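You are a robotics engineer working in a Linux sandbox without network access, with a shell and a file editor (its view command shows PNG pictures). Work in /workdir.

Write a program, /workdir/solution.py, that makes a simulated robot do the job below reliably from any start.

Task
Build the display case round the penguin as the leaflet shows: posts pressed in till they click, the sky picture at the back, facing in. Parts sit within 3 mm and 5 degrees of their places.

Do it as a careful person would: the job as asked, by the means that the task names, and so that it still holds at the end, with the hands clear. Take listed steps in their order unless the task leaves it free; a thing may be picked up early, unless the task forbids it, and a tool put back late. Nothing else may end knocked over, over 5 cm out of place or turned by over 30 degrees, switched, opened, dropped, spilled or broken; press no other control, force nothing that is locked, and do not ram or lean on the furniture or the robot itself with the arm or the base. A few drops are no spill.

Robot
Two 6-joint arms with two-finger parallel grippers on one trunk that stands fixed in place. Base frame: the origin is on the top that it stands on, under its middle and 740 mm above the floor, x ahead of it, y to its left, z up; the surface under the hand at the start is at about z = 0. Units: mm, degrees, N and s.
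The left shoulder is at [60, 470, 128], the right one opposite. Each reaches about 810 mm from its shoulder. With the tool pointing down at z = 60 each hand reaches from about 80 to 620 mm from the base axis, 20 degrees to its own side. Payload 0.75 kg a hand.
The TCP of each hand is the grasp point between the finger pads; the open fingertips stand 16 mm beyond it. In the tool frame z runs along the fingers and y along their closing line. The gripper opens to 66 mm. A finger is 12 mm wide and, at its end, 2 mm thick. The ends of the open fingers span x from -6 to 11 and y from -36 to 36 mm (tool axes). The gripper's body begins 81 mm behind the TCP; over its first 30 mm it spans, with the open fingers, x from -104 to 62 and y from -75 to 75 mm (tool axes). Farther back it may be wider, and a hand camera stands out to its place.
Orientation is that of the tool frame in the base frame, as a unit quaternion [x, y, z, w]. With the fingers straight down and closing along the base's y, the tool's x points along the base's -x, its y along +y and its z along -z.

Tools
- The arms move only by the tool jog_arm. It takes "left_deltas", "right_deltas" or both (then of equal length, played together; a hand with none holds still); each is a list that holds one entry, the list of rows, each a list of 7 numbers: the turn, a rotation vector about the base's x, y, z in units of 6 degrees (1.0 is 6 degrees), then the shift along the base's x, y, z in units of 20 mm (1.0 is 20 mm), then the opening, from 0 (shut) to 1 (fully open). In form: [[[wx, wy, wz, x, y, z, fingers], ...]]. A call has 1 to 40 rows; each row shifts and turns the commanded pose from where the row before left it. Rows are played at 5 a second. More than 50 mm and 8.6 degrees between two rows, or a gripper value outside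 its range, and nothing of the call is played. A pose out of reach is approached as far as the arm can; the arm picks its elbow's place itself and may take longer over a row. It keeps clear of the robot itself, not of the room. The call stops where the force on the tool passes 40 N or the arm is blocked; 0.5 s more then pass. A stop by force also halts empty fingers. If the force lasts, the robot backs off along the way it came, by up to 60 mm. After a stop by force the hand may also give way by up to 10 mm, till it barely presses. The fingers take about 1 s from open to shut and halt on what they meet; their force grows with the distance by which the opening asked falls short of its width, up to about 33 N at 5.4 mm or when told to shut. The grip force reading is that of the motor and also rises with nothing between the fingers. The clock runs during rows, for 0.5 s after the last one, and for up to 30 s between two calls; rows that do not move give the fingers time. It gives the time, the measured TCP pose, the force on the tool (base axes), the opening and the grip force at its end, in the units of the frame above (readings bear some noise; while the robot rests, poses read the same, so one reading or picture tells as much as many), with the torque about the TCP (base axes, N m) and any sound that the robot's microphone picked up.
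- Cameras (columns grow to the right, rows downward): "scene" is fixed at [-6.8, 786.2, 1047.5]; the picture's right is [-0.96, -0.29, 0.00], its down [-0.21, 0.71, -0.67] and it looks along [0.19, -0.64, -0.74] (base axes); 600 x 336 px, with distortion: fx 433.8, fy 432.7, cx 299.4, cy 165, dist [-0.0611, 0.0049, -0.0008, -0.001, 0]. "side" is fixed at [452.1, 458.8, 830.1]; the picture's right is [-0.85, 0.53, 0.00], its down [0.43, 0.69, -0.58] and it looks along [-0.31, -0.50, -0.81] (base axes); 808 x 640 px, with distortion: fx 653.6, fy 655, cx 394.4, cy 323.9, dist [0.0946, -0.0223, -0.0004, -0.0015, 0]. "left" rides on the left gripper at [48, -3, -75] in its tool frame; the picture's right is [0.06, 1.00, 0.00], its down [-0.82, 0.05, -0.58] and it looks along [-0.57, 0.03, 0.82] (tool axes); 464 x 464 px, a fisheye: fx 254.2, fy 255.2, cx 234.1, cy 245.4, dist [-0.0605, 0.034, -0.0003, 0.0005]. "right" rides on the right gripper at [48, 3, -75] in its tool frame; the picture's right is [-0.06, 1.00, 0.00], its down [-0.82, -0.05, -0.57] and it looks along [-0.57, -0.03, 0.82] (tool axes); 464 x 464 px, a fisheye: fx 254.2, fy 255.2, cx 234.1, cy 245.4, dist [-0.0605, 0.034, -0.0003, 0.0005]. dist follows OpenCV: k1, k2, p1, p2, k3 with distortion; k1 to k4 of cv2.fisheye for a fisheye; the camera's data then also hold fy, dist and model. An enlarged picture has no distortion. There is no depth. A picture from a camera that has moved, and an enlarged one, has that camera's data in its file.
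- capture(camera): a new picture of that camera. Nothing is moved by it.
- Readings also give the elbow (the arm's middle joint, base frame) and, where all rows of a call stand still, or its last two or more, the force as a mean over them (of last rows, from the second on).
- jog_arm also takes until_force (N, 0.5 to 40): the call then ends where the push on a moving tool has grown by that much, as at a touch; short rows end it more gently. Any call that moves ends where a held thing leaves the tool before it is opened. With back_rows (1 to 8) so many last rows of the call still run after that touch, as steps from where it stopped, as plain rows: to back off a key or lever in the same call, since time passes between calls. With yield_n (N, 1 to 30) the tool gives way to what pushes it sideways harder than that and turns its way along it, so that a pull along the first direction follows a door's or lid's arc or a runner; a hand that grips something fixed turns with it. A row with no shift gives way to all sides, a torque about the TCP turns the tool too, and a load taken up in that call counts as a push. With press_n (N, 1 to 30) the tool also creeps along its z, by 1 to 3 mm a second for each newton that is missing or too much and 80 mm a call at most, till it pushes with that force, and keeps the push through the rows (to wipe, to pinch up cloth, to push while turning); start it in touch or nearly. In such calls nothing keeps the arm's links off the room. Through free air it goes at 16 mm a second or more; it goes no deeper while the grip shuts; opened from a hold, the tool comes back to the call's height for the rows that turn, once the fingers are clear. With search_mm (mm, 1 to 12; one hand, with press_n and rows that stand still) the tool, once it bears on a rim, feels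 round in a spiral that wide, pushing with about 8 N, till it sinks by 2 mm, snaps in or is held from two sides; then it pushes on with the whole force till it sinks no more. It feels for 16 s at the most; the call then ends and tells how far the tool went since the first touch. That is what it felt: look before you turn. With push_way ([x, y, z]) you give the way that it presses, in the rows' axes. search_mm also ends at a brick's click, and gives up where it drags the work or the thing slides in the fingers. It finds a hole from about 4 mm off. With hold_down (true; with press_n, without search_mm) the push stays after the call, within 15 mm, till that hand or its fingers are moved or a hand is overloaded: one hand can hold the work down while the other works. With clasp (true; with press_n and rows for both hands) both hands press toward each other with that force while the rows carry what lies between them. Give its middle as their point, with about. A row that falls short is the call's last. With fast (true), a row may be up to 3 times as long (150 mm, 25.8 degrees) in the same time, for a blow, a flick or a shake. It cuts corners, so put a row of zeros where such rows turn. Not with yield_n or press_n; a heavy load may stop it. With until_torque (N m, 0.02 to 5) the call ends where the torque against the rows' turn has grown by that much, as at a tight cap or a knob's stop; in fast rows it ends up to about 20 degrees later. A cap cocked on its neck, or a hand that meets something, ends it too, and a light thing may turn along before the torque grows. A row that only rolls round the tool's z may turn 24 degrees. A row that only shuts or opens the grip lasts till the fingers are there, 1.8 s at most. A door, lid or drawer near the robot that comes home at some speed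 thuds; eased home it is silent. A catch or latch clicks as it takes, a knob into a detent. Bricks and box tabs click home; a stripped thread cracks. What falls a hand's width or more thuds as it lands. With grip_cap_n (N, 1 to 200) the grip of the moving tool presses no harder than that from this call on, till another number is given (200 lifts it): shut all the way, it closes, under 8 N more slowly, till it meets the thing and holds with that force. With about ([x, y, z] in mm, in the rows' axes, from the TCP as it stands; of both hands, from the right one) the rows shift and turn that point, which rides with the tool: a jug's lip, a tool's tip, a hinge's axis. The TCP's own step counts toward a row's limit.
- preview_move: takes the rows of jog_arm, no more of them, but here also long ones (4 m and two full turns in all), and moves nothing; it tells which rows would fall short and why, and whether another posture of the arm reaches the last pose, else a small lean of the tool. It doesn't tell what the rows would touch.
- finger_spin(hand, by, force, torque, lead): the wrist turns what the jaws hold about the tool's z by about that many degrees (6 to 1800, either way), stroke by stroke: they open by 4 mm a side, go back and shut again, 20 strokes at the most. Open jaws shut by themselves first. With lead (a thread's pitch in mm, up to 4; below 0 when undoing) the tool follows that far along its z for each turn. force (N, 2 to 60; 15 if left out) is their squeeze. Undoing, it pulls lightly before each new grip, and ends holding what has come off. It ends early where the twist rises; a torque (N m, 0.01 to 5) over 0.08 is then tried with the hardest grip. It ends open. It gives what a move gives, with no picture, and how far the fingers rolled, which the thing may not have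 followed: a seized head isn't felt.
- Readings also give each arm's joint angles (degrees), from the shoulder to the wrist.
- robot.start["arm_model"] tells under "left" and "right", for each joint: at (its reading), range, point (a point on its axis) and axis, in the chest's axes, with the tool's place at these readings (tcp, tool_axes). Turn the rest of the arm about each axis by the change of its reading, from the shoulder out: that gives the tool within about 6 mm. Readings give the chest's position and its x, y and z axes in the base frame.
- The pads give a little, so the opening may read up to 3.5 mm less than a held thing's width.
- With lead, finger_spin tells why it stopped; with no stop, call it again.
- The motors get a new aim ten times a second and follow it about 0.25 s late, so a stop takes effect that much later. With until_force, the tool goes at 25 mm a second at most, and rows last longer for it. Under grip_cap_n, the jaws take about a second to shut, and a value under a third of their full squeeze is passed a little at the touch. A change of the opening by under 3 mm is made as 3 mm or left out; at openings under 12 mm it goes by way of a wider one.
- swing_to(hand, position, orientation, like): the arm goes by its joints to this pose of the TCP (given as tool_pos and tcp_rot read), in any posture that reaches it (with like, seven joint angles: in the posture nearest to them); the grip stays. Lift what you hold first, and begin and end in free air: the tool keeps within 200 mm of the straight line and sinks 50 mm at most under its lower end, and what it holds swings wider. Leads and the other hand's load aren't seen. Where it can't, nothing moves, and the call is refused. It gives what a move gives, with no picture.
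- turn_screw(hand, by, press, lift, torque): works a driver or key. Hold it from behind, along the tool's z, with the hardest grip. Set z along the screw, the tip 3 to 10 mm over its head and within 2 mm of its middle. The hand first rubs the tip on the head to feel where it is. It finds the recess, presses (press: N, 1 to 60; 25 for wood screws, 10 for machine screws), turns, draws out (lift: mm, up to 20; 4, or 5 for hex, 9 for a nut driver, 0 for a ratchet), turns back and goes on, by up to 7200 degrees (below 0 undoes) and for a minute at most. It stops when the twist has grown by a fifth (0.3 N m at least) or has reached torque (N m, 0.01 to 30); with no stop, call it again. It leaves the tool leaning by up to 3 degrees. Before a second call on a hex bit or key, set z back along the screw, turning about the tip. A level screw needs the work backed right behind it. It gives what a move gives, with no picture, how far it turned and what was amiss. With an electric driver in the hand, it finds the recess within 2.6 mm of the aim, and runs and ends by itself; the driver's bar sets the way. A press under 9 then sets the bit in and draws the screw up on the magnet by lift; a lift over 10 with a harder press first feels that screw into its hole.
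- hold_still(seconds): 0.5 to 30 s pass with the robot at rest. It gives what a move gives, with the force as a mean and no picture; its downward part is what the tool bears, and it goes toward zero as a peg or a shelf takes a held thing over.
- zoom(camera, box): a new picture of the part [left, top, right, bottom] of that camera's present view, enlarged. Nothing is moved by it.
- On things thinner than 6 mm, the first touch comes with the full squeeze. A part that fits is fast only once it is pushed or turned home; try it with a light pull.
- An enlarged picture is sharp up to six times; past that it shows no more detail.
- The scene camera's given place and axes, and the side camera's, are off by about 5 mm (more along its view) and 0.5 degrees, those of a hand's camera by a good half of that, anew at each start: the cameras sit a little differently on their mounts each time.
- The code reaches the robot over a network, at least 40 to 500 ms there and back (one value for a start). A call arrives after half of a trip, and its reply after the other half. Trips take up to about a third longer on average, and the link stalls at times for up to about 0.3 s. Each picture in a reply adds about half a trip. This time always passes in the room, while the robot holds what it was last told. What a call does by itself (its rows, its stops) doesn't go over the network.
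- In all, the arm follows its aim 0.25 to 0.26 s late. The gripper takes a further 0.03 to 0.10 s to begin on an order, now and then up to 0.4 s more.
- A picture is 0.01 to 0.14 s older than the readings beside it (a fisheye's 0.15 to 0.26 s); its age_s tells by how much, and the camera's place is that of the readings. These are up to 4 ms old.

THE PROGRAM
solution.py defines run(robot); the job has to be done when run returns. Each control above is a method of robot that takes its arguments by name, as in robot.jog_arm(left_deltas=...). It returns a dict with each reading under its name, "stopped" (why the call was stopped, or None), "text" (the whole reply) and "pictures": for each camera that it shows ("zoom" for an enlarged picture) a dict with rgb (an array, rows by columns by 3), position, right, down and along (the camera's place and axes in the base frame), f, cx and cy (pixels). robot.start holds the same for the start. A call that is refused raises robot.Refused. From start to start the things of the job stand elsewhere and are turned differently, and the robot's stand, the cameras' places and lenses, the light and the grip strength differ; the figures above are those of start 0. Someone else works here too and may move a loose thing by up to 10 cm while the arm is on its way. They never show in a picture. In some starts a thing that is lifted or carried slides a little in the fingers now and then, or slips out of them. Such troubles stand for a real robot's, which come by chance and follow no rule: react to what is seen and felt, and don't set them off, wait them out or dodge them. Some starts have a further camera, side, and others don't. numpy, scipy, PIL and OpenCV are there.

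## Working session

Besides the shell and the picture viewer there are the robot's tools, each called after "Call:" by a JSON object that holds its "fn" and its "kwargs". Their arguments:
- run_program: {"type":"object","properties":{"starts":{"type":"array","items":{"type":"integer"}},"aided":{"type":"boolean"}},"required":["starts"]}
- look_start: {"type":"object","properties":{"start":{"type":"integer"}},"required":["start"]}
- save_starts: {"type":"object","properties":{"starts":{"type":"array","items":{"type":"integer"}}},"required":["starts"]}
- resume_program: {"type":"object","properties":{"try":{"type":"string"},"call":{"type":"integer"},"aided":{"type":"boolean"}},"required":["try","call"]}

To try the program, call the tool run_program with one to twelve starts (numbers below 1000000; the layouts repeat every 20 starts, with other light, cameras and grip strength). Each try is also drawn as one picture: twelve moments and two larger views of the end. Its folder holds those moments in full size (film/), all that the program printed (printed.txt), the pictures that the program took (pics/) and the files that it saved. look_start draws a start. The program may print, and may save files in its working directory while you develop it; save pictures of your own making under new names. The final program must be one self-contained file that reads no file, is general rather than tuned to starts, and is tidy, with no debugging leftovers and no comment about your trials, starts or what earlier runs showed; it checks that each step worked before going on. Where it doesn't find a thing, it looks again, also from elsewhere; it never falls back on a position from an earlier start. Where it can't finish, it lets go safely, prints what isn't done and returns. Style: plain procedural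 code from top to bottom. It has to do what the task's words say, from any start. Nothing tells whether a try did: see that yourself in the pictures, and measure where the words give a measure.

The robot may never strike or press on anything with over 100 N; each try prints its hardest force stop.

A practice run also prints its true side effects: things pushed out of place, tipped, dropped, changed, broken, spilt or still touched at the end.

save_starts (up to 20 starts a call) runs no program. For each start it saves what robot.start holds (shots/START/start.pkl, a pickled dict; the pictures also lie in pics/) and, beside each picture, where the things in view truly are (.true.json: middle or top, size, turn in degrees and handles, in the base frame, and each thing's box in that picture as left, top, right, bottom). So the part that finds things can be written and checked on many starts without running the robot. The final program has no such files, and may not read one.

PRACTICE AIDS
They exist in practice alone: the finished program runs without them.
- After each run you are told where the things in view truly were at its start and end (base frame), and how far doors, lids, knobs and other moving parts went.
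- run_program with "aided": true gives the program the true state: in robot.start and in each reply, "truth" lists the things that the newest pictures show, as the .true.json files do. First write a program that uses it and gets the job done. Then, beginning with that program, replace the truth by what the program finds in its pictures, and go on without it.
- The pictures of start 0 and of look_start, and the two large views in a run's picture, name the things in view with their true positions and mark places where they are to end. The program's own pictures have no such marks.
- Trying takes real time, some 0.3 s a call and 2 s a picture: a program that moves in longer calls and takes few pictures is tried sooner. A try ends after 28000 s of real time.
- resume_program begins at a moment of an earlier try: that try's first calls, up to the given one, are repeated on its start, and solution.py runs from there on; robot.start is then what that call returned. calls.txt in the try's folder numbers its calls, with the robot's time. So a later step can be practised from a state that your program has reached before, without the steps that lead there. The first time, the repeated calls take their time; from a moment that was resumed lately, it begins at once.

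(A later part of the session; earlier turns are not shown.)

```bash
cd /workdir/src; ls; cat mk; wc -l *.py; cat c_posts.py
```

```text
a_base.py
b_arm.py
c_posts.py
d_panes.py
e_lid.py
f_job.py
mk
old1
old2
old3
old4
old5
old6
old7
x1.py
x10.py
x11.py
x12.py
x13.py
x14.py
x2.py
x3.py
x4.py
x5.py
x6.py
x7.py
x8.py
x9.py
z_debug.py
#!/bin/bash
# mk [extra.py] : debug build ; mk final : stripped build
cd /workdir/src
if [ "$1" = final ]; then cat a_base.py b_arm.py c_posts.py d_panes.py e_lid.py f_job.py | grep -vE '^\s*(say|tell|note|trace|record)\(|# debug$' > ../solution.py
else cat a_base.py b_arm.py c_posts.py d_panes.py e_lid.py f_job.py z_debug.py $1 > ../solution.py; fi
python3 ../dev/lint.py ../solution.py
  415 a_base.py
  304 b_arm.py
  249 c_posts.py
  236 d_panes.py
  202 e_lid.py
   77 f_job.py
   74 x1.py
   51 x10.py
   25 x11.py
   37 x12.py
   30 x13.py
   70 x14.py
   74 x2.py
   14 x3.py
   22 x4.py
   12 x5.py
   28 x6.py
    6 x7.py
   27 x8.py
   23 x9.py
   65 z_debug.py
 2041 total


# ---------------------------------------------------------------- the plinth

def watch(hand, place, heading):
    """Sends an empty hand to look down at a place on the case from its own side."""
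    move(hand, shift(*apply(hand.kit.case, place)) @ spin(z=-heading * hand.side) @ aim((-135, 0, 85), 0, 38))


def case_model(kit, posts, screens=()):
    """The plinth and the upper parts of these posts, but for what the case itself and the screens hide."""
    def model(eye, reach):
        edges = np.concatenate([np.zeros((0, 3, 3))] + [outline(box, eye, 4, 0.5) for box in posts])
        parts = [("walnut", plinth_edges(eye)), ("any", edges[(edges[:, 0, 2] > 80) & (edges[:, 0, 2] < 139)])]
        return [(kind, edges[~hidden(edges[:, 0] + edges[:, 2], eye, [PENGUIN, *kit.posts, *screens])])
                for kind, edges in parts if len(edges)]

    return model


def fit_plinth(kit, guess, views, farthest):
    """Fits the plinth's outline, which is sought up to farthest mm from guess."""
    reaches = [reach for reach in (14, 10, 6, 4, 2.5, 1.5) if reach <= farthest]
    return fit(guess, views, case_model(kit, []), guess[:3, 3], (0.01, 0.01, 5, 5, 5, 0.01), reaches)


def case_guess(view, case, model):
    """The pose, up to about 110 mm from this one, at which the case's outline has most contrast."""
    image = np.log(smooth(view) + 20)
    steps = np.arange(-18.0, 19, 4)
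    shifts = np.stack(np.meshgrid(steps, steps, [0]), -1).reshape(-1, 3)
    guesses = []
    for x, y, yaw in product(range(-100, 101, 40), range(-100, 101, 40), range(-36, 37, 3)):
        pose = shift(x, y) @ case @ spin(z=yaw)
        scores = 0
        for kind, edges in model(apply(inverse(pose), view.pose[:3, 3]), 0):
            sides = (apply(pose, edges[:, 0] + way * edges[:, 2]) + shifts[:, None] for way in (-2.5, 2.5))
            inner, outer = (sample(image, pixels_of(view, points)) for points in sides)
            contrast = 2 * (outer - inner)[..., 2] if kind == "walnut" else 1.2 * np.linalg.norm(outer - inner, axis=2)
            scores = scores + np.tanh(contrast).mean(1)
        guesses.append((shift(*shifts[scores.argmax()]) @ pose, scores.max() - 0.001 * np.hypot(x, y)))
    return max(guesses, key=lambda guess: guess[1])[0]


def find_case(hand):
    """Seeks the case, which stands loose, all round its last place; tells whether it is seen."""
    kit = hand.kit
    view = look(hand)[0]
    result = fit_plinth(kit, case_guess(view, kit.case, case_model(kit, kit.posts)), [view], 10)
    tell("case", result, kit.case)
    if result.edges < 15 or result.edge_share < 0.55:
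        return False
    kit.case = result.pose
    return True


def see_case(hand, *points):
    """Follows small shifts of the plinth. Gives a close-up of it and of the points."""
    kit = hand.kit
    corners = apply(kit.case, [(x, y, z) for x in (-70, 70) for y in (-70, 70) for z in (9, 70)])
    view = look(hand, [*corners, *points])[1]
    result = fit_plinth(kit, kit.case, [view], 14)
    tell("case", result, kit.case)
    if result.edges < 15 or result.edge_share < 0.55:
        raise Trouble("the plinth is not to be seen")
    kit.case = result.pose
    return view


# ---------------------------------------------------------------- the posts
# A post's frame has its origin in the middle of its foot.

POST = (-8, -8, 0, 8, 8, 124)
POST_HOLD = aim((0, 0, 95), -90, 42) @ shift(z=-10)
POST_LEAN = spin(x=-4.5, y=-4.5)
POST_SHAFT = [(x, y, z) for x in (-5.5, 5.5) for y in (-5.5, 5.5) for z in range(40, 66, 2)]


def post_model(eye, reach):
    """The lower part of a post: its outline and, if one faces the eye, a groove."""
    body = outline(POST, eye, 4, 0.5)
    bearing = np.degrees(np.arctan2(eye[1], eye[0]))
    facing = 90 * round(bearing / 90)
    groove = np.concatenate([edge((8, 2.2 * side, 16), (8, 2.2 * side, 72), (0, side, 0), 8) for side in (1, -1)])
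    model = [("any", body[body[:, 0, 2] < 72])]
    return model + [("dark", groove @ spin(z=facing)[:3, :3].T)] * int(abs(bearing - facing) < 15)


def see_held_post(hand, other):
    """Finds, from both hands' cameras, how the post sits in the fingers; tells whether it could."""
    ends = [(0, 0, -25), (0, 0, 75)]
    views = [see_case(other, *apply(pose_of(hand), ends)), look(hand, apply(pose_of(hand), ends))[1]]
    hand.kit.case = fit_plinth(hand.kit, hand.kit.case, views, 6).pose
    tool = tool_of(hand)
    gripped = tool @ inverse(POST_HOLD)
    marked = [(view, likeness(view, apply(pose_of(hand), POST_SHAFT))) for view in views]
    guess, clearness = find_slid(gripped, tool, post_model, marked, (-3, -1.5, 0, 1.5, 3))
    result = fit(guess, views, post_model, apply(guess, (0, 0, 90)), (1.5, 0.5, 0.4, 0.4, 1.5, 1.5), (3, 2, 1.2, 0.8))
    tell(f"post {clearness:.2f}", result, gripped)
    note("post", hand, None, result)
    if clearness < 0.4 or result.edge_share < 0.65:
        return False
    hand.held = inverse(tool) @ result.pose
    return True


def post_guess(views, others):
    """The likeliest place of a post that stands apart from the others, which are boxes and show its colour."""
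    feet = np.stack(np.meshgrid(np.arange(-120, 161, 3), np.arange(-110, 331, 3), (9, 17, 25, 31)), -1).reshape(-1, 3)
    boxes = np.reshape(others, (-1, 2, 3))
    shafts = (boxes.mean(1)[:, None] + POST_SHAFT - (0, 0, 40)).reshape(-1, 3)
    probes = [(0, aside, z, weight) for z in range(8, 121, 14)
              for aside, weight in ((-5, 1 / 18), (5, 1 / 18), (-15, -0.7 / 18), (15, -0.7 / 18))]
    scores = np.zeros((len(views), len(feet)))
    for view, score in zip(views, scores):
        metal = likeness(view, shafts)
        for box in boxes:
            corners = pixels_of(view, list(product(*box.T)))
            cv2.fillConvexPoly(metal, cv2.convexHull(corners.astype(np.int32)), 0.3)
        toward = (view.pose[:3, 3] - feet) * (1, 1, 0)
        toward /= np.linalg.norm(toward, axis=1)[:, None]
        across = np.cross(toward, DOWN)
        for near, aside, z, weight in (*probes, (16, 0, 0, -0.15), (-18, 0, 124, -0.15)):
            score += weight * sample(metal, pixels_of(view, feet + near * toward + aside * across + (0, 0, z)))
    return shift(*feet[np.argmax(scores.min(0) + scores.mean(0))])


def find_post(hand, holes):
    """The pose of a post that stands in one of these holes or wherever it has dropped to.
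    If none is seen, the first hole is the place to feel for it."""
    def model(eye, reach):
        return [("any", outline(POST, eye, 4, 0.5))]

    kit = hand.kit
    feet = [(*place, 9) for place in kit.racked] + [apply(kit.case, (x + 8, y + 8, 17)) for x, y, *_ in kit.posts]
    spots = [aim((0, 230, 275), -90, 10), aim((-90, 200, 260), -30, 10)]
    views, close_ups = [], []
    for spot in spots:
        move(hand, spot)
        views += look(hand)
    guess = post_guess(views, [np.tile(foot, 2) + POST for foot in feet])
    say("STRAY guess", guess[:3, 3])
    note("stray0", hand, views[0], None, feet=feet)
    note("stray1", hand, views[1], None, feet=feet)
    for hole in holes:
        if np.linalg.norm(gap(hole, guess)[3:5]) < 8:
            return hole
    for spot in reversed(spots):
        move(hand, spot)
        close_ups.append(look(hand, apply(guess, [(0, 0, -20), (0, 0, 150)]))[1])
    note("stray2", hand, close_ups[0], None)
    note("stray3", hand, close_ups[1], None)
    results = [fit(guess @ spin(z=yaw), close_ups, model, guess[:3, 3], (0.01, 0.01, 8, 3, 3, 3), (8, 6, 4, 3, 2, 1.2))
               for yaw in range(0, 90, 15)]
    result = max(results, key=lambda each: each.edge_share)
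    tell("STRAY fit", result, np.eye(4))
    if result.edge_share < 0.85:
        return holes[0]
    return result.pose @ spin(z=-90 * round((yaw_of(result.pose) - 25) / 90))


def take_post(hand, post):
    for _ in range(3):
        move(hand, post @ shift(0, 30, 80) @ POST_HOLD)
        look(hand)
        grip(hand, 40, 1)
        move(hand, post @ shift(0, 20, 24) @ POST_HOLD, 80)
        look(hand)
        glide(hand, post @ POST_HOLD, post[:3, :3] @ (0, -20, -24), 6)
        grip(hand, 14, 4)
        if clasp(hand, POST_HOLD, 16):
            move(hand, shift(z=35) @ post, 40)
            move(hand, shift(z=161 - post[2, 3]) @ post)
            return
    raise Trouble("a post cannot be gripped")


def enter_socket(hand, socket):
    """Dips the low corner of a leaning post into the socket and slides it, barely pressing, into
    the socket's corner, where the foot drops in; tells whether it did."""
    above = socket @ shift(1.3, -0.9, 0) @ POST_LEAN
    if np.linalg.norm(miss_of(hand, above)[1][:2]) > 5:
        return False
    glide(hand, above, DOWN, 3, limit=5)
    for _ in range(12):
        turn, miss = miss_of(hand, socket @ shift(-0.3, 0.7, 0) @ POST_LEAN)
        if miss[2] > 3:
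            return glide(hand, socket @ shift(0.3, 0.2, -7) @ POST_LEAN, DOWN, 1.6, limit=9)
        nudge(hand, (*0.6 * miss[:2], np.clip(0.3 * (hand.force[2] - 5.5), -1, 0.6)), 0.3 * turn)
        trace("slide", hand, socket @ POST_LEAN)
    return False


def press_post(hand, socket):
    """Sets an entered post upright and presses it down till it clicks or slides in the fingers."""
    for _ in range(8):
        turn, miss = miss_of(hand, socket)
        if np.abs(turn).max() < 0.008:
            break
        nudge(hand, (*0.6 * miss[:2], -1.0 if miss[2] < 11 else 0), 0.6 * turn)
        trace("right", hand, socket)
    for force in range(6, 37, 3):
        upright = shift(z=-miss_of(hand, socket)[1][2]) @ socket
        bear_down(hand, angles_for(hand, upright), force)
        trace("press", hand, socket, (0, 0, 0), force)
        if hand.kit.clicked or miss_of(hand, socket)[1][2] > 17 or hand.force[2] > 32:
            break
    bear_down(hand, hand.angles, 0)


def set_post(hand, other, socket):
    """Puts the held post in a socket, presses it till it clicks and lets go."""
    kit = hand.kit
    kit.clicked = False
    move(hand, kit.case @ shift(socket[0, 3], max(socket[1, 3], 0), 161))
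    see_case(other)
    look(hand)
    for _ in range(4):
        move(hand, kit.case @ socket @ shift(z=42) @ POST_LEAN, 100)
        if not see_held_post(hand, other):
            say("NOT SEEN")
            move(other, shift(z=15) @ pose_of(other))
            continue
        glide(hand, kit.case @ socket @ shift(1.3, -0.9, 15) @ POST_LEAN, DOWN, 5)
        if see_held_post(hand, other) and enter_socket(hand, kit.case @ socket):
            press_post(hand, kit.case @ socket)
        if kit.clicked:
            break
        say("NOT IN")
    else:
        raise Trouble("a post does not click into its socket")
    release(hand, 40)
    move(hand, shift(0, 20, 90) @ pose_of(hand), 80)


def fit_post(left, right, place, socket):
    """Takes a post from its place in the rack, or from where an earlier go has left it, to its socket."""
    say("POST", socket[:2, 3])
    kit, (x, y, _) = left.kit, socket[:3, 3]
    watch(right, (x, y, 120), 105 if x > 0 and y > 0 else 62)
    if place in kit.racked:
        kit.racked.remove(place)
        kit.clicked = False
        take_post(left, shift(*place, 9))
    elif left.origin is None:
        if kit.clicked:
            return
        take_post(left, find_post(left, [shift(*place, 9), kit.case @ socket @ shift(z=-7)]))
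    set_post(left, right, socket)
```

```bash
cd /workdir/src; cat f_job.py; cat a_base.py
```

```text
# ---------------------------------------------------------------- the job

def survey(kit):
    """Takes both hands aside and finds the case anew."""
    for hand in kit.hands:
        park(hand)
    for hand in kit.hands:
        if hand.origin is None and find_case(hand):
            break


def persist(kit, step, *arguments):
    """Does a step. If it goes wrong, the hands draw back, look again and take it up anew."""
    for _ in range(3):
        try:
            return step(*arguments)
        except Trouble as trouble:  # debug
            say("RETRY", trouble)
            survey(kit)  # debug
        except Trouble:
            survey(kit)
    return step(*arguments)


def put_back(hand):
    """Returns the held part to where it was taken from."""
    for aside, height in ((75, 165), (0, 36)):
        move(hand, shift(0, aside * hand.side, height) @ hand.origin)
        with suppress(Trouble):
            look(hand)
    peck(hand, shift(z=1) @ hand.origin, (0, 0, 0), [(0, 0), (1, 1), (-1, 1), (-1, -1), (1, -1)])
    trace("back", hand, hand.origin)
    bear_down(hand, hand.angles, 0)
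    release(hand, hand.width + 20)


def build(kit, undone):
    """Builds the case, and strikes each part off the list once it is in place."""
    left, right = kit.hands
    calibrate(left)
    calibrate(right)
    sky = persist(kit, find_sky, right)
    clear = [place for place in RACKED_PANES if place != sky]
    survey(kit)
    for place, (x, y), post in zip(RACKED_POSTS, SOCKETS, SET_POSTS):
        persist(kit, fit_post, left, right, place, shift(x, y, 31))
        kit.posts.append(post)
        undone.pop(0)
    survey(kit)
    for place, side in ((sky, "back"), (clear[2], "left"), (clear[0], "right"), (clear[1], "front")):
        watcher = persist(kit, fit_pane, left, right, place, side)
        persist(kit, check_pane, watcher, side)
        undone.pop(0)
    persist(kit, fit_the_lid, left, right)
    persist(kit, check_lid, left, right)
    undone.pop(0)


def run(robot):
    kit = SimpleNamespace(case=np.eye(4), racked=list(RACKED_POSTS), posts=[], clicked=False)
    kit.hands = [make_hand(robot, name, kit) for name in ("left", "right")]
    undone = ["back right post", "front right post", "front left post", "back left post",
              "sky pane", "left pane", "right pane", "front pane", "lid"]
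    try:
        build(kit, undone)
        print("The display case is built.")
    except (Trouble, robot.Refused) as trouble:
        say("TROUBLE", trouble)
        print(f"Stopped, since {trouble}. Not done: {', '.join(undone)}.")
    for hand in sorted(kit.hands, key=lambda each: each.origin is not None):
        with suppress(Trouble, robot.Refused):
            park(hand)
            if hand.origin is not None:
                put_back(hand)
                park(hand)
"""Builds the display case round the penguin: four posts, the sky pane, three clear panes, the lid.

The joint readings are too coarse for fits this close, so the hands' cameras steer. The work board's
grid tells each hand where it is, and while one hand holds a part, the other watches from the side.
"""
from contextlib import suppress
from itertools import product
from types import SimpleNamespace

import cv2
import numpy as np
from scipy.ndimage import gaussian_filter1d
from scipy.spatial.transform import Rotation

# The kit, in mm, in the work board's frame: origin on the table under the plinth's middle,
# x toward the case's back, z up. A box is (x0, y0, z0, x1, y1, z1).
BOARD = (-130, -340, 0, 170, 340, 9)
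PLINTH = (-66, -66, 9, 66, 66, 31)
PENGUIN = (-28, -32, 31, 26, 32, 98)
POST_RACK = (60, 103, 9, 100, 312, 25)
RACKED_POSTS = [(80, y) for y in (290, 235, 180, 125)]
RACKED_PANES = [(x, -215) for x in (95, 35, -25, -85)]
RAILS = [(x - 12, y - 45, 9, x + 12, y + 45, 31) for x, y in RACKED_PANES]
CROSS_BARS = [(-85, y - 6, 9, 95, y + 6, 13) for y in (-249, -181)]
SOCKETS = [(52, -52), (-52, -52), (-52, 52), (52, 52)]
SET_POSTS = [(x - 8, y - 8, 31, x + 8, y + 8, 141) for x, y in SOCKETS]
TINT = np.array([0.526, 0.623, 0.579])


class Trouble(Exception):
    """A step did not work."""


# ---------------------------------------------------------------- frames

def frame(at=(0, 0, 0), turn=(0, 0, 0)):
    """A 4 x 4 pose from a place and a rotation vector in radians."""
    pose = np.eye(4)
    pose[:3, :3] = cv2.Rodrigues(np.array(turn, float))[0]
    pose[:3, 3] = at
    return pose


def shift(x=0, y=0, z=0):
    return frame((x, y, z))


def spin(x=0, y=0, z=0):
    return frame(turn=np.radians([x, y, z]))


def inverse(pose):
    back = np.eye(4)
    back[:3, :3] = pose[:3, :3].T
    back[:3, 3] = -pose[:3, :3].T @ pose[:3, 3]
    return back


def apply(pose, points):
    return np.asarray(points, float) @ pose[:3, :3].T + pose[:3, 3]


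def gap(goal, pose):
    """The turn (radians) and the shift that take pose to goal."""
    turn = Rotation.from_matrix(goal[:3, :3] @ pose[:3, :3].T).as_rotvec()
    return np.r_[turn, goal[:3, 3] - pose[:3, 3]]


def aim(at, heading, tilt):
    """A tool pose whose fingers lean by tilt from straight down toward the heading."""
    return shift(*at) @ spin(z=heading) @ spin(y=180 - tilt)


def yaw_of(pose):
    return np.degrees(np.arctan2(pose[1, 0], pose[0, 0]))


# ---------------------------------------------------------------- pictures

def project(view, points):
    """Pixels of points given in the camera's axes."""
    if view.dist is None:
        scale = 1 / np.maximum(points[..., 2], 1e-3)
    else:
        radius = np.hypot(points[..., 0], points[..., 1]) + 1e-9
        angle = np.arctan2(radius, points[..., 2])
        scale = angle * np.polyval([*view.dist[::-1], 1], angle ** 2) / radius
    return points[..., :2] * scale[..., None] * view.focal + view.centre


def pixels_of(view, points):
    return project(view, apply(inverse(view.pose), points))


def make_view(picture):
    pose = shift(*picture["position"])
    axes = np.c_[picture["right"], picture["down"], picture["along"]]
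    pose[:3, :3] = Rotation.from_matrix(axes).as_matrix()
    return SimpleNamespace(
        image=np.asarray(picture["rgb"], np.float32), pose=pose, given=pose,
        focal=np.array([picture["f"], picture.get("fy", picture["f"])]),
        centre=np.array([picture["cx"], picture["cy"]]) - 0.5,
        dist=picture["dist"] if picture.get("model") == "fisheye" else None)


def sample(image, pixels):
    rows = pixels.reshape(len(pixels), -1, 2).astype(np.float32)
    parts = [cv2.remap(image, rows[i:i + 30000], None, cv2.INTER_LINEAR)
             for i in range(0, len(rows), 30000)]
    return np.concatenate(parts).reshape(pixels.shape[:-1] + image.shape[2:])


def smooth(view):
    return cv2.GaussianBlur(view.image, (0, 0), 0.8)


def blueness(rgb):
    return (rgb[..., 2] - rgb[..., 0]) / (rgb[..., 2] + rgb[..., 0] + 10)


# ---------------------------------------------------------------- fitting edge models
# A model is a list of (kind, edges). Each edge piece is three vectors: its middle, half of its
# length, and the way across it from the thing to its surroundings.

def edge(start, end, outward, step):
    start, end = np.array(start, float), np.array(end, float)
    count = max(1, round(np.linalg.norm(end - start) / step))
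    middles = start + (np.arange(count)[:, None] + 0.5) / count * (end - start)
    return np.stack(np.broadcast_arrays(middles, (end - start) * 0.4 / count, np.array(outward, float)), 1)


def rim(x0, y0, x1, y1, z, step):
    return np.concatenate([edge((x0, y0, z), (x1, y0, z), (0, -1, 0), step),
                           edge((x0, y1, z), (x1, y1, z), (0, 1, 0), step),
                           edge((x0, y0, z), (x0, y1, z), (-1, 0, 0), step),
                           edge((x1, y0, z), (x1, y1, z), (1, 0, 0), step)])


def outline(box, eye, step, radius=0.0):
    """The edges that bound a box with rounded edges as seen from eye."""
    corners = np.array(box, float).reshape(2, 3)
    pieces = [np.zeros((0, 3, 3))]
    for along in range(3):
        i, j = (along + 1) % 3, (along + 2) % 3
        for side_i, side_j in ((-1, -1), (-1, 1), (1, -1), (1, 1)):
            start = corners[0].copy()
            start[i], start[j] = corners[int(side_i > 0), i], corners[int(side_j > 0), j]
            sight = eye - start
            if (sight[i] * side_i > 0) == (sight[j] * side_j > 0):
                continue
            outward = np.zeros(3)
            outward[i], outward[j] = side_i * abs(sight[j]), side_j * abs(sight[i])
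            outward /= np.linalg.norm(outward)
            start[[i, j]] -= radius * np.array([side_i, side_j])
            start += radius * outward
            end = start.copy()
            end[along] = corners[1, along]
            pieces.append(edge(start, end, outward, step))
    return np.concatenate(pieces)


def hidden(points, eye, boxes, margin=0.0):
    """Which points have one of the boxes between them and the eye."""
    boxes = np.array(boxes, float)
    sight = eye - points
    sight = np.where(np.abs(sight) < 1e-6, 1e-6, sight)
    low = (boxes[:, None, :3] - margin - points) / sight
    high = (boxes[:, None, 3:] + margin - points) / sight
    enter, leave = np.minimum(low, high).max(2), np.maximum(low, high).min(2)
    return ((leave > np.maximum(enter, 0)) & (enter < 1)).any(0)


def match(view, pose, kind, edges, reach):
    """Looks across each edge piece for its like in the picture, up to reach mm away.

    Gives the pieces' places, how their pixels move with them, the offsets found in pixels
    (nan for none), the pixels per mm and which pieces could have been seen.
    """
    to_camera = inverse(view.pose) @ pose
    points = apply(to_camera, edges[:, 0])
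    pixels = project(view, points)
    inside = ((points[:, 2] > 0.3 * np.linalg.norm(points, axis=1)) & (pixels > 3).all(1)
              & (pixels < np.array(view.image.shape[1::-1]) - 4).all(1))
    if not inside.any():
        return None
    edges, points, pixels = edges[inside], points[inside], pixels[inside]
    slope = np.stack([project(view, points + 0.01 * axis) - pixels for axis in to_camera[:3, :3].T], 2) * 100
    along = np.einsum("nij,nj->ni", slope, edges[:, 1])
    across = along[:, ::-1] * [-1, 1] / (np.linalg.norm(along, axis=1)[:, None] + 1e-9)
    scale = np.einsum("ni,nij,nj->n", across, slope, edges[:, 2])
    across, scale = across * np.sign(scale)[:, None], np.abs(scale)
    pitch = scale * reach / 12 if kind == "grid" else np.maximum(scale * reach / 12, 0.25)
    steps = np.arange(-16.0, 17)
    probes = (pixels[:, None, None] + (pitch[:, None] * steps)[:, :, None, None] * across[:, None, None]
              + np.linspace(-1, 1, 7)[:, None] * along[:, None, None])
    profile = sample(view.image, probes).mean(2)
    level = profile.mean((1, 2))[:, None] + 10
    lit = cv2.erode(profile.max(2), np.ones((1, 9))) > (40 if kind in ("grid", "on blue") else -1)
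    seen = lit[:, 16]
    if kind == "grid":
        seen = seen & (blueness(profile)[:, 6:-6].min(1) > 0.03) & (scale > 0.55)
        bend = gaussian_filter1d(profile[..., :2].mean(2), 2.2, axis=1, order=2, mode="nearest")
        strength, need = -12 * bend / level * seen[:, None], 0.008
    else:
        rise = 5 * gaussian_filter1d(profile, 2, axis=1, order=1, mode="nearest") / level[..., None]
        untinted = gaussian_filter1d(profile - (profile @ TINT)[..., None] * TINT, 2, axis=1, mode="nearest")
        untinted /= np.linalg.norm(untinted, axis=2, keepdims=True) + 2
        strength, need = {"on blue": (rise[..., 2] - rise[..., 0], 0.06),
                          "tinted": ((rise * untinted).sum(2) + 0.25 * np.abs(rise @ TINT), 3 / level),
                          "walnut": (rise[..., 2], 0.1),
                          "brass": (-rise[..., 1], 0.15),
                          "dark": (rise.mean(2), 0.06),
                          "any": (np.linalg.norm(rise, axis=2), 5 / level)}[kind]
    before, here, after = strength[:, :-2], strength[:, 1:-1], strength[:, 2:]
    peak = (here > before) & (here >= after) & (here > need) & lit[:, 1:-1]
    best = np.where(peak, here * np.exp(-0.5 * (steps[1:-1] / 9) ** 2), 0).argmax(1)
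    before, here, after = (part[np.arange(len(best)), best] for part in (before, here, after))
    offset = (steps[best + 1] + 0.5 * (before - after) / (before - 2 * here + after - 1e-12)) * pitch
    offset[~peak.any(1)] = np.nan
    response = np.einsum("ni,nij->nj", across, slope) @ pose[:3, :3].T
    return apply(pose, edges[:, 0]), response, offset, scale, seen, np.c_[pixels, across]


def fit(pose, views, model, pivot, spread, reaches):
    """Moves a model from pose till its edges lie on those in the views.

    spread tells how far it may move, in its own axes: three turns about the pivot in degrees and
    three shifts in mm. The result tells for edges and grid lines how many were found in place
    and what share that is.
    """
    prior, axes = pose, np.kron(np.eye(2), pose[:3, :3])
    firmness = axes @ np.diag((np.repeat([np.degrees(1), 1], 3) / spread) ** 2) @ axes.T
    for reach in reaches:
        found = [(kind, match(view, pose, kind, edges, min(reach, 4.5) if kind == "grid" else reach), view)
                 for view in views for kind, edges in model(apply(inverse(pose), view.pose[:3, 3]), reach)]
        found = [entry for entry in found if entry[1] is not None]
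        if not found:
            return SimpleNamespace(pose=pose, edges=0, edge_share=0, lines=0, line_share=0)
        points, response, offset, scale, seen = (np.concatenate([entry[1][k] for entry in found]) for k in range(5))
        grid = np.concatenate([np.full(len(entry[1][0]), entry[0] == "grid") for entry in found])
        hit = ~np.isnan(offset)
        jacobian = np.c_[np.cross(points - pivot, response), response][hit]
        noise = np.hypot(np.where(grid, 0.2, 0.45), np.where(grid, 0.12, 0.15) * scale)[hit]
        moved = gap(pose @ inverse(prior) @ shift(*pivot), shift(*pivot))
        step = np.zeros(6)
        for slack in (0.5, 0.3, 0.18, 0.1, 0.06, 0.06):
            width = np.hypot(noise, slack * reach * scale[hit])
            weight = (1 + ((offset[hit] - jacobian @ step) / width / 2) ** 2) ** -2 / width ** 2
            normal = jacobian.T @ (jacobian * weight[:, None]) + firmness
            step = np.linalg.solve(normal, jacobian.T @ (weight * offset[hit]) - firmness @ moved)
        pose = frame(pivot + step[3:], step[:3]) @ shift(*-np.asarray(pivot)) @ pose
    good = hit.copy()
    good[hit] = np.abs(offset[hit] - jacobian @ step) < 2.5 * noise
    return SimpleNamespace(
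        pose=pose,
        found=found,  # debug
        edges=(good & ~grid).sum(), edge_share=(good & ~grid).sum() / max(1, (seen & ~grid).sum()),
        lines=(good & grid).sum(), line_share=(good & grid).sum() / max(1, (seen & grid).sum()))


def change_of(view, before):
    """How much each pixel differs, from 0 to 1, between two pictures taken from one place.
    Colour counts for more than brightness, which exposure and shadows change."""
    ratio = np.log((smooth(view) + 20) / (smooth(before) + 20))
    ratio -= np.median(ratio[before.image.mean(2) > 70], axis=0)
    brightness = ratio.mean(2, keepdims=True)
    return np.tanh(np.linalg.norm(ratio - 0.85 * brightness, axis=2) ** 2 / 0.06 ** 2)


def likeness(view, points):
    """How much each pixel has the colour that these points show, from 0 to 1."""
    ratio = np.log(smooth(view) + 20)
    ratio -= np.median(sample(ratio, pixels_of(view, points)), axis=0)
    brightness = ratio.mean(2, keepdims=True)
    return np.exp(-np.linalg.norm(ratio - 0.9 * brightness, axis=2) ** 2 / 0.14 ** 2)


def find_slid(pose, tool, model, marked, asides):
    """Where a held part has slid and swung to in the fingers, and how clearly it shows there,
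    from 0 to 1.

    marked pairs views with images that are 1 where the part may be and 0 elsewhere. asides are
    the shifts to try across the fingers.
    """
    ahead = np.cross(tool[:3, 1], (0, 0, 1))
    shifts = np.array([along * ahead + aside * tool[:3, 1] + (0, 0, up)
                       for along in range(-8, 9) for aside in asides for up in range(-26, 9)])
    outlines = [model(apply(inverse(pose), view.pose[:3, 3]), 0)[0][1] for view, _ in marked]
    guesses = []
    for swing in range(-14, 15):
        swung = tool @ spin(y=swing) @ inverse(tool) @ pose
        scores = -0.002 * (np.linalg.norm(shifts, axis=1) + abs(swing))
        for (view, mark), edges in zip(marked, outlines):
            level = edges[:, 1, 2] == 0
            weights = 0.25 / np.where(level, level.sum(), (~level).sum())
            for way in (-3, -1.2, 1.2, 3):
                points = apply(swung, edges[:, 0] + way * edges[:, 2]) + shifts[:, None]
                scores -= np.sign(way) * sample(mark, pixels_of(view, points)) @ weights
        guesses.append((shift(*shifts[scores.argmax()]) @ swung, scores.max() / len(marked)))
    return max(guesses, key=lambda guess: guess[1])


# ---------------------------------------------------------------- the board and the fingers

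GRID = np.concatenate([edge((x, -330, 9), (x, 330, 9), (1, 0, 0), 10) for x in range(-120, 161, 10)]
                      + [edge((-120, y, 9), (160, y, 9), (0, 1, 0), 10) for y in range(-330, 331, 10)])
GRID[:, 1] *= 0.75
FINGER = [((9.6, -1.6, 13.9), (11.7, 15.3, -9.5), (0.7, 0, 0.7)),
          ((-3.5, 0.25, 14), (-20.7, 5.1, -34.5), (0, -1, 0)),
          ((6, 0, 16.4), (-1, 0, 16.4), (0, -1, 0))]


def plinth_edges(eye):
    """The plinth's outline in the case's frame, but for the foot of a side that is barely in sight."""
    edges = outline(PLINTH, eye, 8, 0.6)
    beyond = ((eye - edges[:, 0]) * np.sign(edges[:, 0]) * (np.abs(edges[:, 1]) < 0.1))[:, :2].sum(1)
    edges = edges[(edges[:, 0, 2] > 11) | (beyond > 0.35 * eye[2])]
    return edges[~hidden(edges[:, 0] + 1.5 * edges[:, 2], eye, [PLINTH, PENGUIN])]


def board_model(case):
    """The board's rim, racks and grid lines, with the plinth standing at case."""
    wood = [POST_RACK, *RAILS]

    def model(eye, reach):
        case_eye = apply(inverse(case), eye)

        def in_sight(edges, offset, margin):
            points = edges[:, 0] + offset * edges[:, 2]
            return edges[~(hidden(points, eye, wood + CROSS_BARS, margin)
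                           | hidden(apply(inverse(case), points), case_eye, [PLINTH, PENGUIN], margin))]

        plinth = plinth_edges(case_eye) @ case[:3, :3].T
        plinth[:, 0] += case[:3, 3]
        edges = np.concatenate([rim(*BOARD[:2], *BOARD[3:], 8) * [[1], [1], [-1]]]
                               + [outline(box, eye, 8, 0.6) for box in wood])
        return [("on blue", in_sight(edges, 1.5, 0)),
                ("grid", in_sight(GRID, 0, 2)) if reach < 5 else ("walnut", in_sight(plinth, 1.5, 0))]

    return model


def board_guesses(view, edges, span, count):
    """The likeliest poses of the board, judged by where the picture is blue and where not."""
    blue = np.clip((blueness(view.image) - 0.04) / 0.08, -1, 1) * (view.image.max(2) > 50)
    blue = cv2.GaussianBlur(blue.astype(np.float32), (0, 0), 1)
    eye = view.pose[:3, 3]
    points = np.concatenate([edges[:, 0] + way * edges[:, 2] for way in (-9, -4, 4, 9)])
    weights = np.repeat([-1, -1, 1, 1], len(edges)) / np.linalg.norm(points - eye, axis=1)
    steps = np.linspace(-span, span, 2 * round(span / 6) + 1)
    shifts = np.stack(np.meshgrid(steps, steps, [-10, 0, 10]), -1).reshape(-1, 3)
    guesses = []
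    for yaw in (-8, -4, 0, 4, 8):
        turned = shift(*eye) @ spin(z=yaw) @ shift(*-eye)
        scores = np.concatenate([sample(blue, pixels_of(view, apply(turned, points) + part[:, None])) @ weights
                                 for part in np.array_split(shifts, len(shifts) // 500 + 1)])
        for _ in range(2):
            best = shifts[scores.argmax()]
            guesses.append((scores.max(), shift(*best) @ turned))
            scores[np.linalg.norm((shifts - best)[:, :2], axis=1) < 14] = -np.inf
    return [pose for _, pose in sorted(guesses, key=lambda guess: -guess[0])[:count]]


def board_found(view, model, result):
    """Whether the grid and the edges fit, and the edges better than they would one square further on.
    Less proof will do where the board was expected, and no grid where the edges leave no doubt."""
    eye = apply(inverse(result.pose), view.pose[:3, 3])
    expected = np.abs(eye - view.pose[:3, 3])[:2] < 4
    need, leads = 0.75 if expected.all() else 1, np.where(expected, 0, 5)
    if min(result.lines / 100, result.line_share / 0.25, result.edges / 40, result.edge_share / 0.4) < need:
        if result.edges < 90 or result.edge_share < 0.75:
            return False
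        leads = (10, 10)
    parts = model(eye, 10)
    for axis, lead in zip(np.eye(3), leads):
        counts = []
        for step in (0, 10, -10):
            found = [match(view, result.pose @ shift(*axis * step), kind, edges[np.abs(edges[:, 1] @ axis) < 1], 3)
                     for kind, edges in parts]
            counts.append(sum(((np.abs(each[2]) < 0.7 + each[3]) & (each[3] > 0.4)).sum() for each in found if each))
        if counts[0] - max(counts[1:]) < lead:
            return False
    return True


def find_board(view, case, span):
    """Where the board is in the frame that the view's pose is given in; None if it isn't seen.
    Unless it is found just where expected, the best of several fits counts."""
    def moved(result):
        return np.linalg.norm(apply(result.pose, eye) - eye)

    def merit(result):
        return result.edges * result.edge_share * (result.line_share + 0.1) * (1 - 0.005 * min(moved(result), 20))

    eye, model, spread = view.pose[:3, 3], board_model(case), (4, 4, 4, 10, 10, 10)
    near = fit(np.eye(4), [view], model, eye, spread, (7, 5, 4, 2))
    if span == 0 and moved(near) < 5 and board_found(view, model, near):
        return near
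    edges = np.concatenate([edges for _, edges in model(eye, 10)])[::2]
    guesses = [np.eye(4), *board_guesses(view, edges, max(span, 42), 4)]
    results = [fit(guess, [view], model, eye, spread, (20, 14, 8, 5, 4, 3, 2)) for guess in guesses]
    result = max(near, *results, key=merit)
    return result if board_found(view, model, result) else None


def finger_model(width):
    """The outline of the finger ends in the tool's frame."""
    pieces = []
    for side in (1, -1):
        mirror = np.array([1, side, 1])
        for start, end, outward in FINGER:
            pieces.append(edge((np.array(start) + [0, width / 2, 0]) * mirror,
                               (np.array(end) + [0, width / 2, 0]) * mirror, outward * mirror, 3))
    edges = np.concatenate(pieces)
    return lambda eye, reach: [("dark", edges)]
```

```bash
cd /workdir/src; cat b_arm.py
```

```text
# ---------------------------------------------------------------- the arms
# A hand's true pose in the board's frame is its joint readings, corrected by what its camera
# last saw, run through the arm's model. Moves place the held part, or the TCP of an empty hand.
# A hand's origin is the pose that its part was taken from, and None while it is empty.

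JOINTS = [0, 1, 3, 4, 5, 6]
DOWN = (0, 0, -1)
EMPTY = 0.7
FRICTION = np.radians([0.17, 0.75, 0.4, 0.2, 0.25, 0.18])
STIFFNESS = 1000 * np.array([100, 190, 300, 50, 100, 15])


def forward(hand, angles):
    """The tool's pose at these joint angles, and how it moves with each of them."""
    chain, axes, points = np.eye(4), [], []
    for axis, point, turn in zip(hand.axes, hand.points, angles - hand.zero):
        axes.append(chain[:3, :3] @ axis)
        points.append(apply(chain, point))
        chain = chain @ frame(point, axis * turn) @ shift(*-point)
    tool = chain @ hand.tool
    return tool, np.c_[axes, np.cross(axes, tool[:3, 3] - points)].T


def backward(hand, pose):
    """The joint angles, near the present ones, that put the tool at this pose."""
    angles = hand.angles.copy()
    for _ in range(40):
        tool, jacobian = forward(hand, angles)
        step = np.linalg.solve(jacobian, gap(pose, tool))
        angles += step * min(1, 0.3 / (np.abs(step).max() + 1e-12))
        if np.abs(step).max() < 1e-6:
            return angles
    raise Trouble(f"a place is out of the {hand.name} hand's reach")


def read_pose(reply, name):
    pose = shift(*reply[name + "_tool_pos"])
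    pose[:3, :3] = Rotation.from_quat(reply[name + "_tcp_rot"]).as_matrix()
    return pose


def listen(hand, reply):
    hand.kit.clicked |= "snap" in str(reply.get("heard"))


def take_readings(hand, reply):
    hand.angles = np.radians(reply[hand.name + "_joint angles"])[JOINTS]
    hand.angles = backward(hand, read_pose(reply, hand.name))
    hand.width = reply[hand.name + "_gripper_width"]
    hand.force = np.array(reply[hand.name + "_wrist_force"])
    listen(hand, reply)
    record(hand, reply)


def make_hand(robot, name, kit):
    start = robot.start
    model, chest = start["arm_model"][name], np.array(start["chest position"])
    tool = shift(*(model["tcp"] + chest))
    tool[:3, :3] = Rotation.from_matrix(np.transpose(model["tool_axes"])).as_matrix()
    axes = np.array(model["axis"])[JOINTS]
    hand = SimpleNamespace(
        robot=robot, name=name, side=1 if name == "left" else -1, kit=kit,
        tool=tool, zero=np.radians(model["at"])[JOINTS],
        axes=axes / np.linalg.norm(axes, axis=1)[:, None], points=np.array(model["point"])[JOINTS] + chest,
        mount=inverse(read_pose(start, name)) @ make_view(start["pictures"][name]).given,
        shoulder=np.array(model["point"][1]) + chest, board=shift(300), error=np.zeros(6), sag=np.zeros(6),
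        opening=1.0, held=np.eye(4), origin=None)
    take_readings(hand, start)
    hand.command = hand.angles.copy()
    return hand


def tool_of(hand):
    return inverse(hand.board) @ forward(hand, hand.angles + hand.error)[0]


def pose_of(hand):
    return tool_of(hand) @ hand.held


def angles_for(hand, pose):
    return backward(hand, hand.board @ pose @ inverse(hand.held)) - hand.error


def stretch(hand, tool):
    """How far the wrist is from the shoulder with the tool at this pose."""
    return np.linalg.norm(apply(hand.board @ tool, (0, 0, -200)) - hand.shoulder)


def play(hand, rows):
    """Plays rows of (turn in radians, shift in mm); tells whether nothing stopped them."""
    rows = [[*map(float, np.degrees(row[:3]) / 6), *map(float, row[3:] / 20), hand.opening] for row in rows]
    reply = hand.robot.jog_arm(**{hand.name + "_deltas": [rows]})
    take_readings(hand, reply)
    if reply["stopped"]:
        take_readings(hand, hand.robot.hold_still(seconds=1))
        hand.command = hand.angles + hand.sag
    if hand.origin is not None and hand.width < EMPTY:
        release(hand, 40)
        raise Trouble(f"a part has slipped out of the {hand.name} hand")
    return not reply["stopped"]


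def drive(hand, command, speed=60, rest=0):
    """Takes the motors' aim to these joint angles along a straight line; tells whether it got there."""
    way = gap(forward(hand, command)[0], forward(hand, hand.command)[0])
    span = max(np.linalg.norm(way[3:]), 250 * np.linalg.norm(way[:3]))
    count = max(2, int(np.ceil(5 * span / speed)))
    shares = np.ones(count) if count < 5 else np.r_[0.4, 0.8, np.ones(count - 3), 0.7, 0.4, 0.2]
    rows = [way * share / shares.sum() for share in shares] + [np.zeros(6)] * rest
    hand.command = command
    return all(play(hand, rows[first:first + 40]) for first in range(0, len(rows), 40))


def move(hand, goal, speed=150):
    """Goes through free air in one stroke, allowing for the joints' sag and friction."""
    angles = angles_for(hand, goal)
    push = np.clip(2 * (angles - hand.angles), -FRICTION, FRICTION)
    if not drive(hand, angles + hand.sag + push, speed, rest=1):
        raise Trouble(f"the {hand.name} hand was stopped on its way")
    lag = hand.command - hand.angles
    hand.sag = np.clip(hand.sag + np.clip(lag - hand.sag - push, -FRICTION / 2, FRICTION / 2),
                       lag - FRICTION, lag + FRICTION)


def nudge(hand, by, turn=(0, 0, 0), point=(0, 0, 0)):
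    """Shifts the motors' aim and turns it about a point of the held part.

    The shoulder has much friction, so its aim jumps most of that when it has to turn back.
    """
    aimed = inverse(hand.board) @ forward(hand, hand.command + hand.error)[0] @ hand.held
    place = apply(aimed, point)
    command = angles_for(hand, frame(place + by, turn) @ shift(*-place) @ aimed)
    wish = command[1] - hand.command[1]
    if abs(wish) > 0.001:
        slack = np.sign(wish) * (command - hand.angles - hand.sag)[1]
        command[1] += np.sign(wish) * max(0, 0.85 * FRICTION[1] - slack)
    drive(hand, command)
    if hand.force[2] < 3.5:
        lag = hand.command - hand.angles
        hand.sag = np.clip(hand.sag, lag - FRICTION, lag + FRICTION)


def miss_of(hand, goal, point=(0, 0, 0)):
    """The turn still worth making and the shift that a point of the part lacks to its goal."""
    miss = gap(goal @ shift(*point), pose_of(hand) @ shift(*point))
    return miss[:3] - np.clip(miss[:3], -0.004, 0.004), miss[3:]


def glide(hand, goal, way, stride=2.5, point=(0, 0, 0), limit=6):
    """Creeps along a way to the goal, steering all the while; tells whether it got there.

    Joints that keep turning one way follow small corrections, while joints at rest stick.
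    It gives up where the hand is borne up by more than limit newtons, or stays behind its aim.
    """
    way = np.array(way) / np.linalg.norm(way)
    ahead, load = 0, 0
    turn, miss = miss_of(hand, goal, point)
    while miss @ way > 0.6:
        before = miss @ way
        step = min(stride, max(1.2, 0.45 * before))
        aside = 0.5 * (miss - before * way)
        nudge(hand, step * way + aside * min(1, step / (np.linalg.norm(aside) + 1e-9)), 0.5 * turn, point)
        turn, miss = miss_of(hand, goal, point)
        ahead = max(0, ahead + step - (before - miss @ way))
        load = 0.3 * load + 0.7 * hand.force[2]
        trace("glide", hand, goal, point, ahead)
        if load > limit or ahead > 25:
            return False
    return True


def bear_down(hand, angles, force, point=(0, 0, 0)):
    """Aims the soft joints so that, from these angles, a point of the part pushes straight down."""
    tool, jacobian = forward(hand, angles)
    push = np.array([0, 0, -force])
    lever = tool[:3, :3] @ apply(hand.held, point)
    drive(hand, angles + hand.sag + jacobian.T @ np.r_[np.cross(lever, push), push] / STIFFNESS)


def peck(hand, goal, point, tries):
    """Glides a point of the part down to its goal. While it lands on a rim, it eases off and
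    aims at the next of the tries, which are sideways shifts. Tells whether it got there."""
    for x, y in tries:
        if glide(hand, goal @ shift(x, y), DOWN, 1.6, point, 5):
            return True
        say("peck")
        bear_down(hand, hand.angles, 0)
        nudge(hand, (0, 0, 4))
    return False


def grip(hand, width, rows):
    hand.opening = width / 66
    play(hand, [np.zeros(6)] * rows)


def clasp(hand, hold, width):
    """Shuts the fingers on a part of this width; tells whether they hold it. hold is the tool's
    pose in the part's frame."""
    grip(hand, 0, 4)
    if not max(EMPTY, width - 3.5) < hand.width < width + 1.5:
        grip(hand, width + 24, 4)
        return False
    hand.held, hand.origin = inverse(hold), tool_of(hand) @ inverse(hold)
    return True


def release(hand, width):
    hand.held, hand.origin = np.eye(4), None
    grip(hand, width, 4)


def snapshot(hand):
    reply = hand.robot.capture(camera=hand.name)
    listen(hand, reply)
    view = make_view(reply["pictures"][hand.name])
    view.pose = tool_of(hand) @ hand.mount
    return view


def close_up(hand, view, points):
    """An enlarged picture of these points, taken from where view was."""
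    pixels = pixels_of(view, points)
    size = np.array(view.image.shape[1::-1])
    half = min(max(np.ptp(pixels, axis=0).max() / 2 + 8, size.min() / 12), size.min() / 2 - 1)
    middle = np.clip((pixels.min(0) + pixels.max(0)) / 2, half, size - half)
    box = [int(round(side)) for side in (*(middle - half), *(middle + half))]
    enlarged = make_view(hand.robot.zoom(camera=hand.name, box=box)["pictures"]["zoom"])
    enlarged.pose = view.pose @ inverse(view.given) @ enlarged.given
    return enlarged


def sight_board(hand, spans):
    """A view that shows the board, and the board's fit in it. The board is sought as far afield as
    each of the spans in turn, and the hand rises and draws back after each picture that fails."""
    for span in spans:
        view = snapshot(hand)
        board = find_board(view, hand.kit.case, span)
        if board is not None:
            return view, board
        say("LOST", span)
        note("lost", hand, view)
        move(hand, shift(z=25) @ pose_of(hand), 60)
        move(hand, shift(*-40 * view.pose[:2, 2]) @ pose_of(hand), 60)
    raise Trouble(f"the {hand.name} hand's camera does not see the board")


def look(hand, *details):
    """Takes a picture, and a close-up of each set of points, and learns from the board in them
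    where the hand truly is. Gives the views."""
    wide, board = sight_board(hand, (0, 108, 108))
    views, eye = [wide, *(close_up(hand, wide, points) for points in details)], wide.pose[:3, 3]
    if details:
        board = fit(board.pose, views, board_model(hand.kit.case), eye, (1, 1, 1, 3, 3, 3), (2, 1.5))
    for view in views:
        view.pose = inverse(board.pose) @ view.pose
    moved = (eye - wide.pose[:3, 3])[:2]
    if np.linalg.norm(moved) > 40:
        say("BOARD MOVED", moved)
        for each in hand.kit.hands:
            each.board = each.board @ shift(*moved)
    hand.error = backward(hand, hand.board @ wide.pose @ inverse(hand.mount)) - hand.angles
    for view in views:  # debug
        note("look", hand, view, board)
    return views


def calibrate(hand):
    """Finds how the camera sits beside the fingers and where the board lies."""
    move(hand, aim((0, 160 * hand.side, 240), 0, 0))
    for _ in range(5):
        view = snapshot(hand)
        view.pose = hand.mount
        fingers = fit(np.eye(4), [view], finger_model(hand.width), np.zeros(3), (0.3, 0.3, 0.3, 4, 4, 4),
                      (8, 8, 6, 4, 3, 2, 1.5))
        say("fingers", round(fingers.edge_share, 2))
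        if fingers.edge_share >= 0.75:
            break
        move(hand, shift(-15, 25 * hand.side, 10) @ pose_of(hand))
    else:
        raise Trouble(f"the {hand.name} hand's camera does not make out its fingers")
    hand.mount = inverse(fingers.pose) @ hand.mount
    view, board = sight_board(hand, (108, 108, 156, 156))
    note("calibrate", hand, view, board)
    camera = inverse(board.pose) @ view.pose
    x, y, _ = (hand.board @ view.pose)[:3, 3] - camera[:3, 3]
    hand.board = shift(x, y)
    hand.error = backward(hand, hand.board @ camera @ inverse(hand.mount)) - hand.angles


def park(hand):
    """Rises and goes to the hand's own side. From there an empty hand overlooks the case."""
    spot = np.array([0, 230 * hand.side, 275])
    rise = spot[2] - tool_of(hand)[2, 3]
    if rise > 0:
        move(hand, shift(z=rise) @ pose_of(hand), 80)
    if hand.origin is None:
        grip(hand, 66, 1)
        move(hand, aim(spot, -90 * hand.side, 10))
    else:
        move(hand, shift(*spot - tool_of(hand)[:3, 3]) @ pose_of(hand))
```

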